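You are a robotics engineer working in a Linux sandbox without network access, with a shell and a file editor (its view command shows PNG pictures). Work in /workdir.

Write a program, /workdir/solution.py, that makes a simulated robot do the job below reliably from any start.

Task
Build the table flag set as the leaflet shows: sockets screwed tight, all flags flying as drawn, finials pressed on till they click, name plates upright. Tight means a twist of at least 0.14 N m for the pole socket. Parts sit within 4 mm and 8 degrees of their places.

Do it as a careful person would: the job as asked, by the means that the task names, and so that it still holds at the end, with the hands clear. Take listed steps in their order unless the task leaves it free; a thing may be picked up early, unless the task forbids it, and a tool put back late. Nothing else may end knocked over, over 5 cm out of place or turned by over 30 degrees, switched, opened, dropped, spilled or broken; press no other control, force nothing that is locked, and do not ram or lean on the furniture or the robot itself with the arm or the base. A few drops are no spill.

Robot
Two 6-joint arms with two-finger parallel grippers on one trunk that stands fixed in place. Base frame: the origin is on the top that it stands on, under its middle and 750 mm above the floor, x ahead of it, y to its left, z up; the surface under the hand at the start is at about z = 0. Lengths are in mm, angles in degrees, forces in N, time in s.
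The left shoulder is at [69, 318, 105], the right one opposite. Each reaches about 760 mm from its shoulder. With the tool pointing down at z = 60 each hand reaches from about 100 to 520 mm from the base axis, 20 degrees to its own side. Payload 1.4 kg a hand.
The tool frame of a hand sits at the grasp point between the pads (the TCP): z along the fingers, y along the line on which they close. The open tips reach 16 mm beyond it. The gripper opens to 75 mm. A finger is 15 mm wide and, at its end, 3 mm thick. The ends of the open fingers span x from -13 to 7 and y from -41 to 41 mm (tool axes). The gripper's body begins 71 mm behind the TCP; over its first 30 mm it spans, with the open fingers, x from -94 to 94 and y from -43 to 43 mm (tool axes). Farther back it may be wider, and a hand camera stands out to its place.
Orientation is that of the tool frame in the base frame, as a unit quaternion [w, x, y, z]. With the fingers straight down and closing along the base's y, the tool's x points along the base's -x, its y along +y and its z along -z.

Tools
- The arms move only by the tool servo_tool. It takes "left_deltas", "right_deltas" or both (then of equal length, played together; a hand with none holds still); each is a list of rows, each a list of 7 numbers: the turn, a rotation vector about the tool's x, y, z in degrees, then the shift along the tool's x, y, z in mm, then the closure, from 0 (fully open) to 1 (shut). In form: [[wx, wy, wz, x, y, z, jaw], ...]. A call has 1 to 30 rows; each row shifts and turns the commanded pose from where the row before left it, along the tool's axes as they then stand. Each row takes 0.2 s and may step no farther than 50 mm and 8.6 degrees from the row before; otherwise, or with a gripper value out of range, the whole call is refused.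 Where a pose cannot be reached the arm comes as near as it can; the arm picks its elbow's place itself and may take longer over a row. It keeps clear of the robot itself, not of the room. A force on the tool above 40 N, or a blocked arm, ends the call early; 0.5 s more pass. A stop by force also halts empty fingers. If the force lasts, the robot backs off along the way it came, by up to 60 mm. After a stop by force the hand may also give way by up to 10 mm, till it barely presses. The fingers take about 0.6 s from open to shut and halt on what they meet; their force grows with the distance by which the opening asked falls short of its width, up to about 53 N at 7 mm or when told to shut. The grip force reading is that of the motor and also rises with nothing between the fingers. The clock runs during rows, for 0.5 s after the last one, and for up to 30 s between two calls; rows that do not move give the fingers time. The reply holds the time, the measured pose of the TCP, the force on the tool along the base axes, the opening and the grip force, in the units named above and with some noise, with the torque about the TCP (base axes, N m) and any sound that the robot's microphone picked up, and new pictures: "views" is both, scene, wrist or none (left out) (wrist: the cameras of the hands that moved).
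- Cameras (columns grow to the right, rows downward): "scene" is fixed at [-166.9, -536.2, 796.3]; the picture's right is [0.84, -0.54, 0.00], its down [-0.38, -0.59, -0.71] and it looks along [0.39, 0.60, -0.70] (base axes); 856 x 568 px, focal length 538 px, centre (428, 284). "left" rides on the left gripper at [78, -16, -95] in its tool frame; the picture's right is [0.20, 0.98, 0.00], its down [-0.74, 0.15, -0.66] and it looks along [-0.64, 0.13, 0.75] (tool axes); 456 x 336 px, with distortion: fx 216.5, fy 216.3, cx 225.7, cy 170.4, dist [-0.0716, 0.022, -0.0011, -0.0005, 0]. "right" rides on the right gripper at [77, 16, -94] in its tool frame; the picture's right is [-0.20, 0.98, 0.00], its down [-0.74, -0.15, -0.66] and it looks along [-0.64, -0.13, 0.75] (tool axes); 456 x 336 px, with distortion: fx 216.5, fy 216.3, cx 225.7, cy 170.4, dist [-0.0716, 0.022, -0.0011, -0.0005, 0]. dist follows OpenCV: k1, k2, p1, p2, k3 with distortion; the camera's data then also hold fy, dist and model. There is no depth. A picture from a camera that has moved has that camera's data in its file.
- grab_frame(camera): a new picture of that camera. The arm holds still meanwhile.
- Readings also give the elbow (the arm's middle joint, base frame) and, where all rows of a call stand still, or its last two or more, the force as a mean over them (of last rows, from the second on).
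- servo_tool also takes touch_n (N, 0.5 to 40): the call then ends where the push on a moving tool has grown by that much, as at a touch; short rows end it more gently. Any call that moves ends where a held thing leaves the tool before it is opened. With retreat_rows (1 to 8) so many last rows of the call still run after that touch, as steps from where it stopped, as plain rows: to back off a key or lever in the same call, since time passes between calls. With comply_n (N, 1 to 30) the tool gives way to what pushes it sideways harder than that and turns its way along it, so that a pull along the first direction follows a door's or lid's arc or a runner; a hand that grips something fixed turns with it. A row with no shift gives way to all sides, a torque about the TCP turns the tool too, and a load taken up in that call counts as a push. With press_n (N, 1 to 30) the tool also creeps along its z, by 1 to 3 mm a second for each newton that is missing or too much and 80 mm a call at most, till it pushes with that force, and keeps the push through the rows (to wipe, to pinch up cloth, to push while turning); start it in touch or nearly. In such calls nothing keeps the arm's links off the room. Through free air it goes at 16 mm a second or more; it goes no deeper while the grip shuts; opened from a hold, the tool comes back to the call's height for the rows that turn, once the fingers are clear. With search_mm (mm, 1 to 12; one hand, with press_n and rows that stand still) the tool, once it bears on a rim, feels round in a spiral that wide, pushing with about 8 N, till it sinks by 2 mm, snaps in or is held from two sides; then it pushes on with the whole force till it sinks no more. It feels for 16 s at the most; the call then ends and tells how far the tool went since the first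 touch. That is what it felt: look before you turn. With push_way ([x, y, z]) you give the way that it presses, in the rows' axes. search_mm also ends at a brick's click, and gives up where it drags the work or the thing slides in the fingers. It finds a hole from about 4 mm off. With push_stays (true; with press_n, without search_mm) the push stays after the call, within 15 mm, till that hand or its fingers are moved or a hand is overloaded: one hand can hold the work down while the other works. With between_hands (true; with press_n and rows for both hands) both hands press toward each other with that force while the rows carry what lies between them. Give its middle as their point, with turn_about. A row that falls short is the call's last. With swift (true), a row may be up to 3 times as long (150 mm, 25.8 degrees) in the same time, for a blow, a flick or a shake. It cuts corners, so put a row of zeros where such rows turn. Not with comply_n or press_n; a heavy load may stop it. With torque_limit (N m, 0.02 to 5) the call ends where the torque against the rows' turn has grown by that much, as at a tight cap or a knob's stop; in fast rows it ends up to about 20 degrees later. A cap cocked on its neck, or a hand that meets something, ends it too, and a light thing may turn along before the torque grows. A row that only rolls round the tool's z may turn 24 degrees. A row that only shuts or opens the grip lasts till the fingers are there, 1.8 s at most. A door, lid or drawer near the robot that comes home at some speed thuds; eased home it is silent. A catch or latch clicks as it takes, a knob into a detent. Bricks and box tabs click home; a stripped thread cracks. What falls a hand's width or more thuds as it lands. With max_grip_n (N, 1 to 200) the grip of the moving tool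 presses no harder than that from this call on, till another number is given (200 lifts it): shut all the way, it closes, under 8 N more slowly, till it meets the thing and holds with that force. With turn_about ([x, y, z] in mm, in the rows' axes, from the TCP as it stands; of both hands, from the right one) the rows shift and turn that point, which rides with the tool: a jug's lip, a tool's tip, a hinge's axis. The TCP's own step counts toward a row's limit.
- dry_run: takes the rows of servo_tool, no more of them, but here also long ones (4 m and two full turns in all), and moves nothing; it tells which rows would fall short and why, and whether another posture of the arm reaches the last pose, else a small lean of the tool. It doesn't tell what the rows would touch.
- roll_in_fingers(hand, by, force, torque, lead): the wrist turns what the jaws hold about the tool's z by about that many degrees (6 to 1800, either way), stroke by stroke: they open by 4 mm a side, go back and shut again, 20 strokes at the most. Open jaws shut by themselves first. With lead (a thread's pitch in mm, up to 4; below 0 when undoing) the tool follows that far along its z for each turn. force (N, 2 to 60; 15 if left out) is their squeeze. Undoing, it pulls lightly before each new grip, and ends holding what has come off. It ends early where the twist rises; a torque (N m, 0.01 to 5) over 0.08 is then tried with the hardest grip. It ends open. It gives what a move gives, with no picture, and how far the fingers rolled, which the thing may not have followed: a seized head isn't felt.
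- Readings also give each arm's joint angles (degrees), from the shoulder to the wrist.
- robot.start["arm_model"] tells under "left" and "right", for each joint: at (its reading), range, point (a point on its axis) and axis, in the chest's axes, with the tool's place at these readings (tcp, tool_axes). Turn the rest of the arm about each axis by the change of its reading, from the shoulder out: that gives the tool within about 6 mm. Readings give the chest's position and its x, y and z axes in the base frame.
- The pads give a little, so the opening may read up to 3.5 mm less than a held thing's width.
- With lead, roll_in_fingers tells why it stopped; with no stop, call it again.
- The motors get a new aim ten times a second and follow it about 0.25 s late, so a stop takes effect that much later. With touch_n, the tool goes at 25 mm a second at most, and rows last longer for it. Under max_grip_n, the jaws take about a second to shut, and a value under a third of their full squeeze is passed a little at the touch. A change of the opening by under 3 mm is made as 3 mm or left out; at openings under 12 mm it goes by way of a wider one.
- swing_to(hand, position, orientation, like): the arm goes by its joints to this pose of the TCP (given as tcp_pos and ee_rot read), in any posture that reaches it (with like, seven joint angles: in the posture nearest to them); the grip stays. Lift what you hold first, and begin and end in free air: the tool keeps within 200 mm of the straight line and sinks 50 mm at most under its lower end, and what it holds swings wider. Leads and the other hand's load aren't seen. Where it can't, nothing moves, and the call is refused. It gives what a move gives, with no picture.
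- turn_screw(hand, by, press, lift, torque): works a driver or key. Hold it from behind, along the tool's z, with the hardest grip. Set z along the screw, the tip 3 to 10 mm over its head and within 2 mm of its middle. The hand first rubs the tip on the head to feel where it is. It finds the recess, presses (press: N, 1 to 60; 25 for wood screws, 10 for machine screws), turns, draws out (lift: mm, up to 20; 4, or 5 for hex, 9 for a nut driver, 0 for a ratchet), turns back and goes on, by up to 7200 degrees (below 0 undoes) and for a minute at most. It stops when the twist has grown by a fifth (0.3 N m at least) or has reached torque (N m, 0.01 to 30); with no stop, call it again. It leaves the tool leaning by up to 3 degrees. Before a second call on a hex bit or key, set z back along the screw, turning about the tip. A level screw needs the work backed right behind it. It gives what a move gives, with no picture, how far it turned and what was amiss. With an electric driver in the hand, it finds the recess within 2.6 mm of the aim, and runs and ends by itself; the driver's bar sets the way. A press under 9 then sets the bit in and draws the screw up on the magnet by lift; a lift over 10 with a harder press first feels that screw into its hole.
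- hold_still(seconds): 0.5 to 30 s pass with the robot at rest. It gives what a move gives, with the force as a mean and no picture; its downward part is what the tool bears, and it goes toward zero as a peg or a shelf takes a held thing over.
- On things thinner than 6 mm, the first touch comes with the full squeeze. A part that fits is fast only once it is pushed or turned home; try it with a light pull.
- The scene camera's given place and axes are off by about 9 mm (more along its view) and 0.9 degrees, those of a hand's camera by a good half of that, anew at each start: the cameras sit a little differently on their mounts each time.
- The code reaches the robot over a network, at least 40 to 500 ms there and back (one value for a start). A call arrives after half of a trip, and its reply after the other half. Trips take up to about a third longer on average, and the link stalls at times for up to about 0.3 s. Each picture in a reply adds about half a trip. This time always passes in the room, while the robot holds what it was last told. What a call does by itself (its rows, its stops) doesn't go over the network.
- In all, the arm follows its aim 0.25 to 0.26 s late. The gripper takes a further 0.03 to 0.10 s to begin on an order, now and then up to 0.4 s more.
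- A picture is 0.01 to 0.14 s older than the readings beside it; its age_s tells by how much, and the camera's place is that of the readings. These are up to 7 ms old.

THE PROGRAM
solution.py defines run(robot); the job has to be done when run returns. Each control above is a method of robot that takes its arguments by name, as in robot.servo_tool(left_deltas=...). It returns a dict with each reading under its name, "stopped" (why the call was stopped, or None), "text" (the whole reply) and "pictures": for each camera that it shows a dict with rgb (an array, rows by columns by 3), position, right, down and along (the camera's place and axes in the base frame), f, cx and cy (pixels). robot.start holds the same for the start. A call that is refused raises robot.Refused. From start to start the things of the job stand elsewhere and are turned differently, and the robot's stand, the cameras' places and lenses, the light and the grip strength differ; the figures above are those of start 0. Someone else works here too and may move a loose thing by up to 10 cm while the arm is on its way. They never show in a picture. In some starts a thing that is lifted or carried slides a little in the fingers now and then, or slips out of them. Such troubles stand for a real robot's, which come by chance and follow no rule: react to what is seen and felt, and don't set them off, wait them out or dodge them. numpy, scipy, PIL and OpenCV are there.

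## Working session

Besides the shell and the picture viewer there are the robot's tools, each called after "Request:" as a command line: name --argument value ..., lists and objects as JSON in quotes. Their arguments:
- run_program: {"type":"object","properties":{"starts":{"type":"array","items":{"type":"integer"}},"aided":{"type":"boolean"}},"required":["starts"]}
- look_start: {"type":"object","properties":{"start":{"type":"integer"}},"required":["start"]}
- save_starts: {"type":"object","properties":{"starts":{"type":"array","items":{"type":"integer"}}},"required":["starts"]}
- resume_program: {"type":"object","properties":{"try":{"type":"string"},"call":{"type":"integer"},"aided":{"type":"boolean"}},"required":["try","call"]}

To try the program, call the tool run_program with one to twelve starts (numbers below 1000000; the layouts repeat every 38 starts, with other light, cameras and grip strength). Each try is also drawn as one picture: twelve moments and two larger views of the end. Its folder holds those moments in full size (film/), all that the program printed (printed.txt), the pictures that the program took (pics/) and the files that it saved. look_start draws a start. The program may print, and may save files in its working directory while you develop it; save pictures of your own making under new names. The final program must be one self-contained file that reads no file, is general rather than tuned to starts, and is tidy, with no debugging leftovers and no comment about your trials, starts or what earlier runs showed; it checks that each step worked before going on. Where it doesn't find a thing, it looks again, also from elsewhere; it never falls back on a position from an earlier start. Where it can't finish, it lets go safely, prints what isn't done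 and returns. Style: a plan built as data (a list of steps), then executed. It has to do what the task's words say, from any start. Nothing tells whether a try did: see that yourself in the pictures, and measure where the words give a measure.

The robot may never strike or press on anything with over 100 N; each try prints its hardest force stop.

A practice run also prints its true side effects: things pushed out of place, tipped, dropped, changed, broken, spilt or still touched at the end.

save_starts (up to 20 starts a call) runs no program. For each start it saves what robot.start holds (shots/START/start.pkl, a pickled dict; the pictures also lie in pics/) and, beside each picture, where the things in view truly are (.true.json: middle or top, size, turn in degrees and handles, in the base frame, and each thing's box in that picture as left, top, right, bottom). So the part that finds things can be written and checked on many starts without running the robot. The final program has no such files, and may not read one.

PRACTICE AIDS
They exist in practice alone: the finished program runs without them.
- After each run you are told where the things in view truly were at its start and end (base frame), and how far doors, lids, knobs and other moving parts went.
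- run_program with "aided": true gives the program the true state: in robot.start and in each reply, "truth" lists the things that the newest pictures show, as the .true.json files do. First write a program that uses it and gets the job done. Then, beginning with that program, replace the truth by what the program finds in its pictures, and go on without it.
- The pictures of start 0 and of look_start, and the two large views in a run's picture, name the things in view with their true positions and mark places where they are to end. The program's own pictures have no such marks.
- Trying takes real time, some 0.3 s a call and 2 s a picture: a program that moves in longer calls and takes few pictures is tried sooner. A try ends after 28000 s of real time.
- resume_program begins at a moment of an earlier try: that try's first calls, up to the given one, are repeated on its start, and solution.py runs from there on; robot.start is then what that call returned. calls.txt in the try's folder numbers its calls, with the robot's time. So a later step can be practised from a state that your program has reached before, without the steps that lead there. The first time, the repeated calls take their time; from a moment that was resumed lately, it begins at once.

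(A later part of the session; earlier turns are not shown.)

View /workdir/v/a.png

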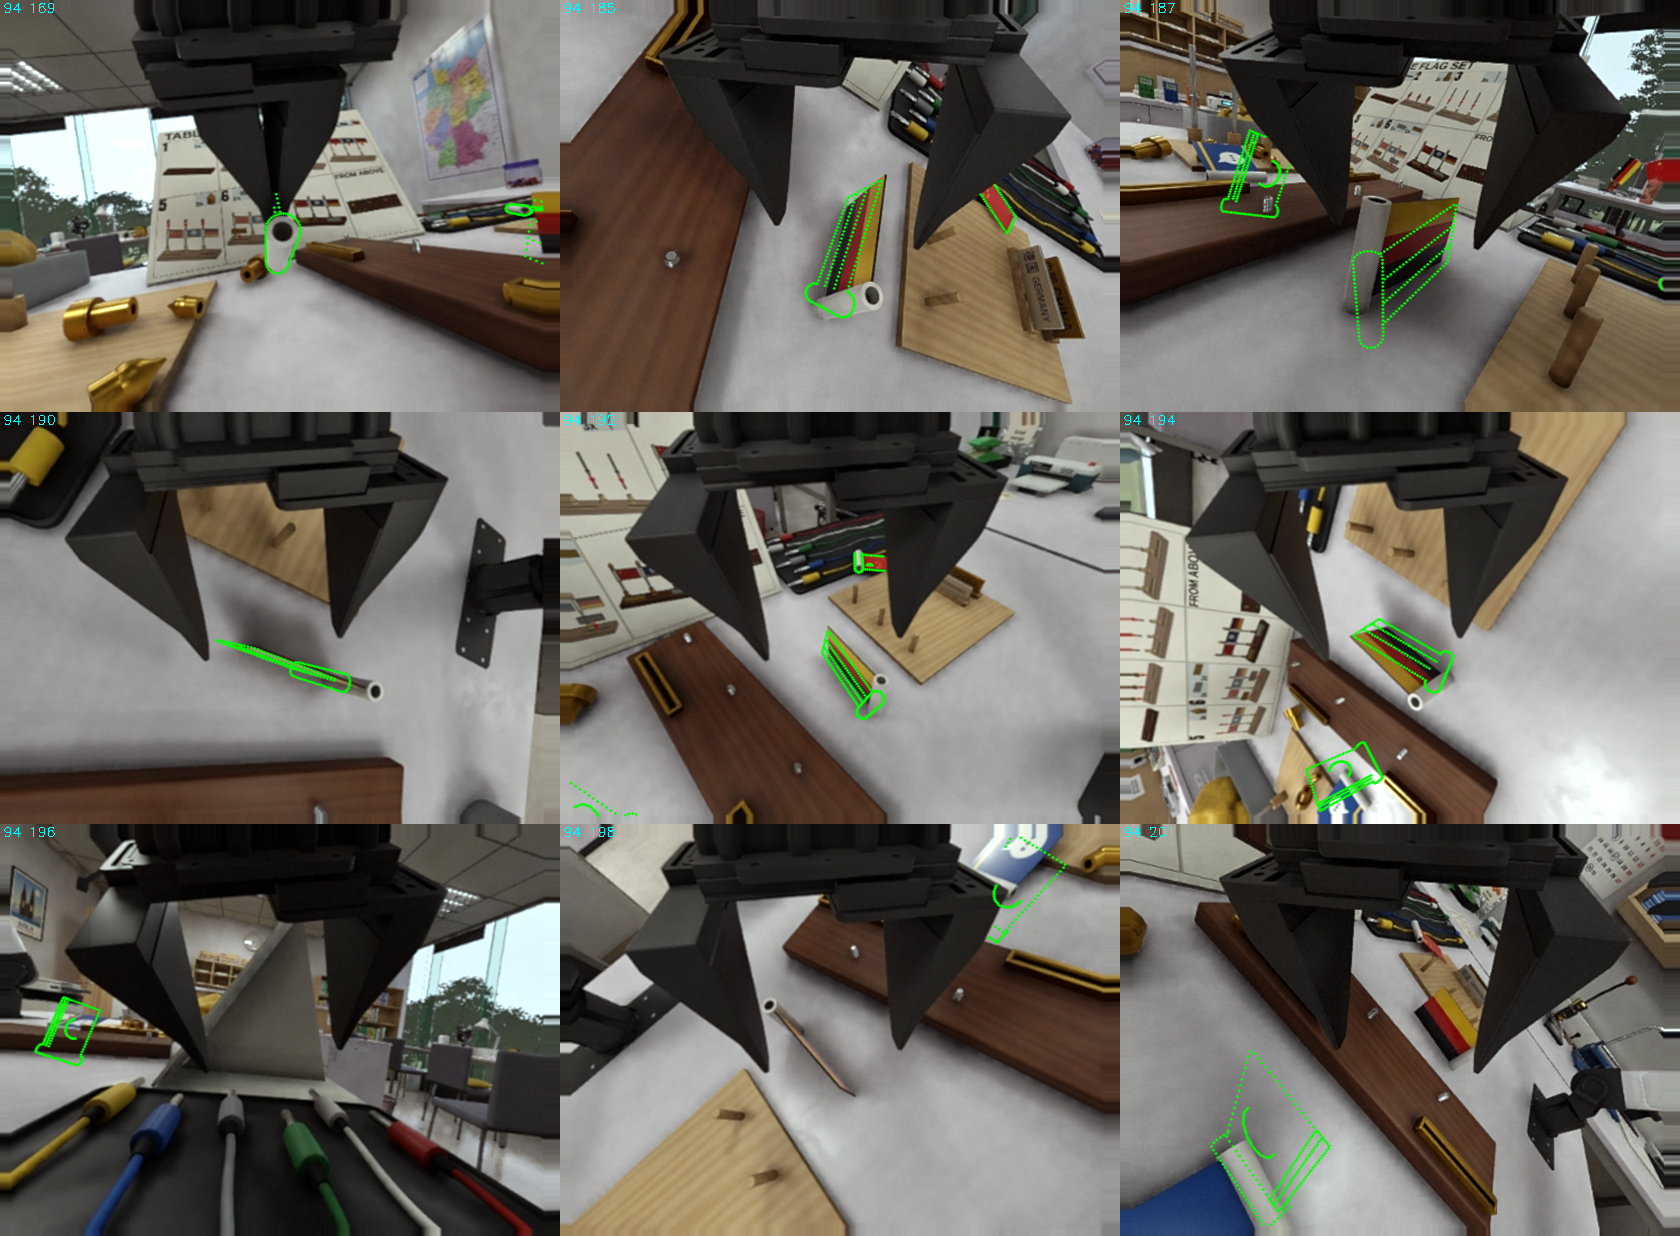

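```bash
cd /workdir && for r in 043 044 046 047; do echo $r $(ls -d runs/${r}_* | wc -l) $(stat -c %y runs/${r}_*/ck_0063.pkl 2>/dev/null | sort | head -1 | cut -c12-19) $(stat -c %y runs/${r}_*/out.txt | sort | tail -1 | cut -c12-19); done; stat -c '%y %n' runs/047_*/out.txt runs/046_*/out.txt | cut -c12-19,36-; df -h /workdir | tail -1
cat > e35.py <<'EOF'
from ed import *
sub('l_handling','''                move.resting = shift(*spot) @ turn(Z, yaw[np.abs(goals - move.goal).sum((1, 2)).argmin()]) @ rest
''','''                move.resting = shift(*spot) @ turn(Z, yaw[np.abs(goals - move.goal).sum((1, 2)).argmin()]) @ rest
                move.resting[2, 3] -= carry(move.resting, corners)[:, Z].min()
''')
sub('p_knots','''        parted = gain > RECOIL / 3 and all(map(gripping, ways))
        if parted or not all(map(gripping, ways)):
            break
        apart += gain
    for share in () if parted else (0.6, 0.3, 0):
        bear(share * min(force, most))
    return parted
''','''        if gain > RECOIL / 3:
            return all(map(gripping, ways))
        if not all(map(gripping, ways)):
            break
        apart += gain
    for share in (0.6, 0.3, 0):
        bear(share * min(force, most))
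    return False
''')
EOF
python e35.py; python build.py dev.py x3.py; grep -n "rests" src/b_shapes.py src/h_parts.py | cut -c1-220; ls runs/046_start103/ck_*
```

```text
043 12 19:31:04 20:59:03
044 11 21:42:14 23:22:28
046 12 02:32:39 04:37:03
047 6 05:00:48 05:49:22
05:47:57 runs/047_start112/out.txt
05:23:20 runs/047_start18/out.txt
05:21:28 runs/047_start56/out.txt
05:31:29 runs/047_start60/out.txt
05:49:22 runs/047_start94/out.txt
05:32:09 runs/047_start98/out.txt
03:46:07 runs/046_start101/out.txt
04:05:44 runs/046_start102/out.txt
03:34:14 runs/046_start103/out.txt
03:47:40 runs/046_start104/out.txt
03:21:39 runs/046_start112/out.txt
03:01:36 runs/046_start56/out.txt
04:22:27 runs/046_start60/out.txt
04:04:12 runs/046_start69/out.txt
04:37:03 runs/046_start74/out.txt
03:15:13 runs/046_start94/out.txt
03:41:45 runs/046_start96/out.txt
02:41:30 runs/046_start98/out.txt
/dev/vda        252G   14G   68G  17% /
src/b_shapes.py:63:    def __init__(self, name, solids, colours=(), rests=((0, 0),), rims=()):
src/b_shapes.py:68:        self.rests = np.array([turn(X, roll) @ turn(Y, pitch) @ shift(*-self.middle) for roll, pitch in rests])
src/b_shapes.py:69:        self.rests[:, 2, 3] -= carry(self.rests, self.corners)[..., 2].min(1)
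src/b_shapes.py:95:        return self.score + np.nan_to_num(self.support) - 0.25 * ramp(np.abs(lean(self.kind.rests) - lean(self.pose)).min(), 8, 25)
runs/046_start103/ck_0063.pkl
runs/046_start103/ck_0072.pkl
runs/046_start103/ck_0166.pkl
runs/046_start103/ck_0282.pkl
runs/046_start103/ck_0410.pkl
runs/046_start103/ck_0457.pkl
runs/046_start103/ck_0498.pkl
runs/046_start103/ck_0544.pkl
runs/046_start103/ck_0580.pkl
runs/046_start103/ck_0629.pkl
runs/046_start103/ck_0697.pkl
runs/046_start103/ck_0729.pkl
runs/046_start103/ck_0762.pkl
runs/046_start103/ck_0795.pkl
runs/046_start103/ck_0842.pkl
runs/046_start103/ck_0890.pkl
```

```bash
cd /workdir && sed -n 1,16p fake.py | cut -c1-240; grep -n "def start" -A8 fake.py | cut -c1-200; cat > t144.py <<'EOF'
import off,time
from S import *
for run,ck in (('046_start103',544),('046_start101',588)):
    cell=off.load(run,ck); flag=cell.all(FLAGS[2])[0]
    for spot in list(itertools.islice(free_spots(cell,flag),2)):
        for yaw in (0,120):
            flag.pose=shift(*spot)@turn(Z,yaw)@shift(z=60)@turn(X,180); t=time.time()
            e=flag_errand(cell,flag,2); m=next_move(cell,e,flag,2)
            print(run,spot,yaw,m and (m.arm.name,round(m.cost,1),m.grips.width,round(float(lean(m.goal)))),round(time.time()-t))
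EOF
python t144.py
```

```text
# a kinematic stand-in for the robot (no contacts), to try code paths offline from a checkpoint
import build; build.build((),'S.py')
from off import *
import S,copy
RGB={'mahogany':(95,50,40),'brass':(170,125,35),'steel':(135,135,138),'wood':(185,155,105),'pale':(200,200,195),'sleeve':(200,200,195),'red':(170,25,25),'blue':(25,45,130),'black':(20,20,20),'grey':(105,110,115),'grip':(45,45,45),None:(150,
class Fake:
    class Refused(Exception): pass
    def __init__(s,cell):
        s.cell=cell; s.n=0; s.clock=0; s.rng=np.random.default_rng(0); s.shots=[]; s.slide=None
        s.world=[Thing(t.kind,t.pose.copy()) for t in cell.things[3:] if t is not UNSEEN and t.kind.name!='leaflet']
        s.cmd={a.name:links(a.stated_root,a.aim)[6] for a in cell.arms}; s.q={a.name:a.read.copy() for a in cell.arms}; s.way={a.name:a.way.copy() for a in cell.arms}
        s.w={a.name:a.width for a in cell.arms}; s.held={a.name:None for a in cell.arms}; s.err={a.name:np.eye(4) for a in cell.arms}; s.faces={}
        cell.robot=s; fl=[t for t in s.world if t.kind in FLAGS]; s.knot=[t for t in fl if stuck_to(t,fl)]
        for a in cell.arms:
            a.robot=s
            if a.held: t=min(s.world,key=lambda t:np.abs(t.pose-a.held.pose).sum()); s.held[a.name]=(t,inverse(s.tool(a))@t.pose)
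63:def start(run,ck):
64-    cell=load(run,ck); return cell,Fake(cell)
65-def _part(s):
66-    hs=[h[0] for h in s.held.values() if h]
67-    if len(hs)==2 and all(h in s.knot for h in hs): s.knot.remove(min(hs,key=lambda h:h.kind is FLAGS[2]))
68-Fake.part=_part
046_start103 [ 250. -100.    0.] 0 None 1
046_start103 [ 250. -100.    0.] 120 None 1
046_start103 [ 150. -120.    0.] 0 None 1
046_start103 [ 150. -120.    0.] 120 None 1
046_start101 [ 290. -420.    0.] 0 None 1
046_start101 [ 290. -420.    0.] 120 None 0
046_start101 [330.  20.   0.] 0 None 1
046_start101 [330.  20.   0.] 120 None 0
```

```bash
cd /workdir && cat > e36.py <<'EOF'
from ed import *
sub('l_handling','''and the way that a lying thing then goes, for a push to where it is easier to take."""''',
 '''and the way that a thing then goes, for a push to where it is easier to take.

    A flag that stands on its head is pushed near its top, to tip it over."""''')
sub('l_handling','''    points = np.pad(np.concatenate([thing.kind.corners''','''    tipped = thing.kind in FLAGS and lean(thing.pose) > 135
    dips = (12,) if tipped else (height - 3.5, height - 7, height - 10.5)
    points = np.pad(np.concatenate([thing.kind.corners''')
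sub('l_handling','''        if gaps.min() < min(gaps[0], 1) - 0.7:
''','''        if gaps.min() < min(gaps[0], 1) - 0.7 or tipped and abs(way @ thing.pose[:3, Y]) < 0.9:
''')
sub('l_handling','itertools.product((height - 3.5, height - 7, height - 10.5), cell.free_arms())','itertools.product(dips, cell.free_arms())')
EOF
python e36.py; python build.py dev.py x3.py; cat >> t144.py <<'EOF'
            b=best_shove(cell,e); print('   shove',b and (b[0].name,b[1][0,:3,3],b[1][-1,:3,3],round(float(180-lean(b[1][0])))),round(time.time()-t))
            if b:
                way=unit(b[2][:3,3]); lie=nudge(flag.pose,np.r_[0,0,0,np.cross(UP,way)*90]); lie[:3,3]+=way*0; lie=shift(*(flag.at(0,0,60)+way*67-lie[:3,3])*(1,1,0))@lie; lie[2,3]-=carry(lie,flag.kind.corners)[:,2].min()
                flag.pose=lie; m=next_move(cell,e,flag,2); print('   then',flag.middle(),m and (m.arm.name,round(m.cost,1),m.grips.width,round(float(lean(m.goal)))))
EOF
python t144.py | cut -c1-200 | grep -v "^      shove"; python - <<'EOF'
from tt import *
for s in (56,18,112,60,98):
    for n in ('german t','office','chinese t'):
        r=f'047_start{s}'; c=vcalls(r); track(r,n,c[-8],c[-1])
EOF
```

```text
046_start103 [ 250. -100.    0.] 0 None 1
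   shove ('left', array([ 238.3, -125.8,   64.2]), array([ 247.2, -101.1,   64.2]), 10) 3
   then [299.5 -78.6  17.4] ('left', np.float64(6.0), 14.6, 0)
046_start103 [ 250. -100.    0.] 120 None 1
   shove ('left', array([259.6, -84.1,  64.2]), array([ 242.7, -104.2,   64.2]), 10) 3
   then [ 196.2 -103.1   21.5] ('right', np.float64(16.8), 60, 90)
046_start103 [ 150. -120.    0.] 0 None 1
   shove ('left', array([ 138.7, -140.9,   64.2]), array([ 147.7, -116.2,   64.2]), 10) 5
   then [199.5 -98.6  17.4] ('left', np.float64(4.7), 14.6, 0)
046_start103 [ 150. -120.    0.] 120 None 1
   shove ('left', array([ 159.6, -104.1,   64.2]), array([ 142.7, -124.2,   64.2]), 10) 4
   then [  96.2 -123.1   21.5] None
046_start101 [ 290. -420.    0.] 0 None 1
   shove ('right', array([ 292.4, -437.4,   64.3]), array([ 283.4, -412.7,   64.3]), 10) 4
   then [ 314.2 -371.8   21.5] ('right', np.float64(16.6), 60, 90)
046_start101 [ 290. -420.    0.] 120 None 0
   shove ('right', array([ 304.3, -409.5,   64.3]), array([ 281.5, -422.6,   64.3]), 10) 4
   then [ 237.1 -402.4    7.3] ('right', np.float64(9.9), 14.6, 0)
046_start101 [330.  20.   0.] 0 None 0
   shove ('left', array([318.9,  -2. ,  63.8]), array([327.9,  22.7,  63.8]), 10) 4
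   then [379.5  41.4  17.4] ('right', np.float64(5.4), 14.6, 0)
046_start101 [330.  20.   0.] 120 None 0
   shove ('left', array([339. ,  35.4,  64.3]), array([322.1,  15.3,  64.3]), 10) 4
   then [276.2  16.9  21.5] ('right', np.float64(16.5), 60, 90)
167 (299, -119, 29, 1, 1); 
167 (304, 125, 85, 180, 139); 174 (282, 141, 4, -177, 90); 
167 (472, -322, 13, -127, 88); 
167 (300, -118, 29, 2, 1); 
167 (324, 125, 69, -180, 176); 175 (321, 120, 29, -179, 179); 186 (316, 102, 4, -170, 90); 
167 (472, -322, 13, -127, 88); 
272 (307, 129, 29, 75, 1); 
272 (119, -80, 82, 1, 22); 279 (135, -83, 29, 1, 1); 
272 (249, -98, 29, 1, 1); 
216 (434, 121, 4, -43, 90); 
216 (288, -252, 37, -90, 1); 
216 (389, -46, 4, 133, 90); 
210 (333, -21, 20, -14, 99); 
210 (288, -252, 37, -90, 1); 
210 (398, -42, 13, 118, 90); 
```

```bash
cd /workdir && cp -r src src_048 && python build.py dev.py x3.py && wc -l solution.py && python -c "import ast;ast.parse(open('solution.py').read());print('ok')" && tail -40 solution.py
```

```text
3700 solution.py
ok
    r=arm.reply; n=arm.name
    print(tag,'part',arm.held.pose[:3,3] if arm.held else arm.tool[:3,3],'lag',arm.aim-arm.read,'F',r[n+'_wrist_force'],'T',r[n+'_wrist_torque'],'w',arm.width,[l for l in r['text'].split('\n') if not l.startswith(('left','right','chest','clock'))])
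def raw(arm,rows,**k):
    jaw=float(np.clip(1-arm.opening/OPENING,0,1))
    arm.take_readings(arm.robot.servo_tool(**{arm.name+'_deltas':[[*map(float,r),jaw] for r in rows]},**k))
def read_way(arm,way):
    """true direction -> direction in the rows' axes"""
    t=links(arm.stated_root,arm.build.read_joints(arm.solve(np.array([arm.tool,nudge(arm.tool,np.r_[way*2,0,0,0])])),0))[:,6]
    return unit((inverse(t[0])@t[1])[:3,3])


_attempt=attempt
STATE=[]; LAST_STAGE=99
class Abort(BaseException): pass
CAP_CLOCK,CAP_TROUBLES=4800,14
def attempt(robot,text,action,*a):
    cell=CELL[0]; steps=STATE[0]; step=next((s for s in steps if s.text==text),None)
    if step:
        if cell.robot.n: checkpoint(cell,0,text,[(s.text,s.troubles,s.done) for s in steps])
        if cell.robot.last['clock']-STATE[1]>CAP_CLOCK or sum(s.troubles for s in steps)-STATE[2]>=CAP_TROUBLES: raise Abort
        print('##',text,step.troubles)
    def f(*a):
        try: action(*a)
        except Trouble: print('TROUBLE at call',cell.robot.n,[l for l in cell.robot.last['text'].split('\n') if l.startswith(('heard','stop'))]); raise
        except Exception: print('TROUBLE CRASH'); traceback.print_exc(file=sys.stdout); raise Trouble('crash')
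        finally: sys.stdout.flush()
    return _attempt(robot,text,f,*a)
def run(robot):
    real=sys.stdout; sys.stdout=open('out.txt','w')
    cell,i,state=begin(robot); steps=make_plan()
    for t,n,d in state or ():
        for s in steps:
            if s.text==t: s.troubles,s.done=n,d
    STATE.extend([steps,robot.start['clock'],sum(s.troubles for s in steps)])
    steps[:]=[s for s in steps if s.stage<=LAST_STAGE]
    try: carry_out(cell,steps); print('##','end'); clear_hands(cell)
    except Abort: print('## aborted')
    left=open_steps(cell,steps); print('the flag set is built' if not left else 'not done')
    finish(cell); sys.stdout.close(); sys.stdout=real
    print(len(left),'left;',sum(s.troubles for s in steps),'troubles')
```

```bash
cd /workdir && df -h /workdir | tail -1 && du -sh runs 2>/dev/null; grep -n "truth" solution.py | head
```

```text
/dev/vda        252G   14G   68G  17% /
12G	runs
3595:    def __init__(s,robot): s.r=robot; s.start=robot.start; s.Refused=robot.Refused; s.log=[]; s.n=0; s.last=robot.start; s.truth=robot.start.get('truth')
3601:            if r.get('truth'): s.truth=r['truth']
3610:    d['things']=[(t.kind.name,t.pose.copy(),t is arm.held) for t in CELL[0].things[3:]] if CELL else []; d['truth']=arm.robot.truth
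3651:def truths(cell,*names):
3652:    T=cell.robot.truth or []
```

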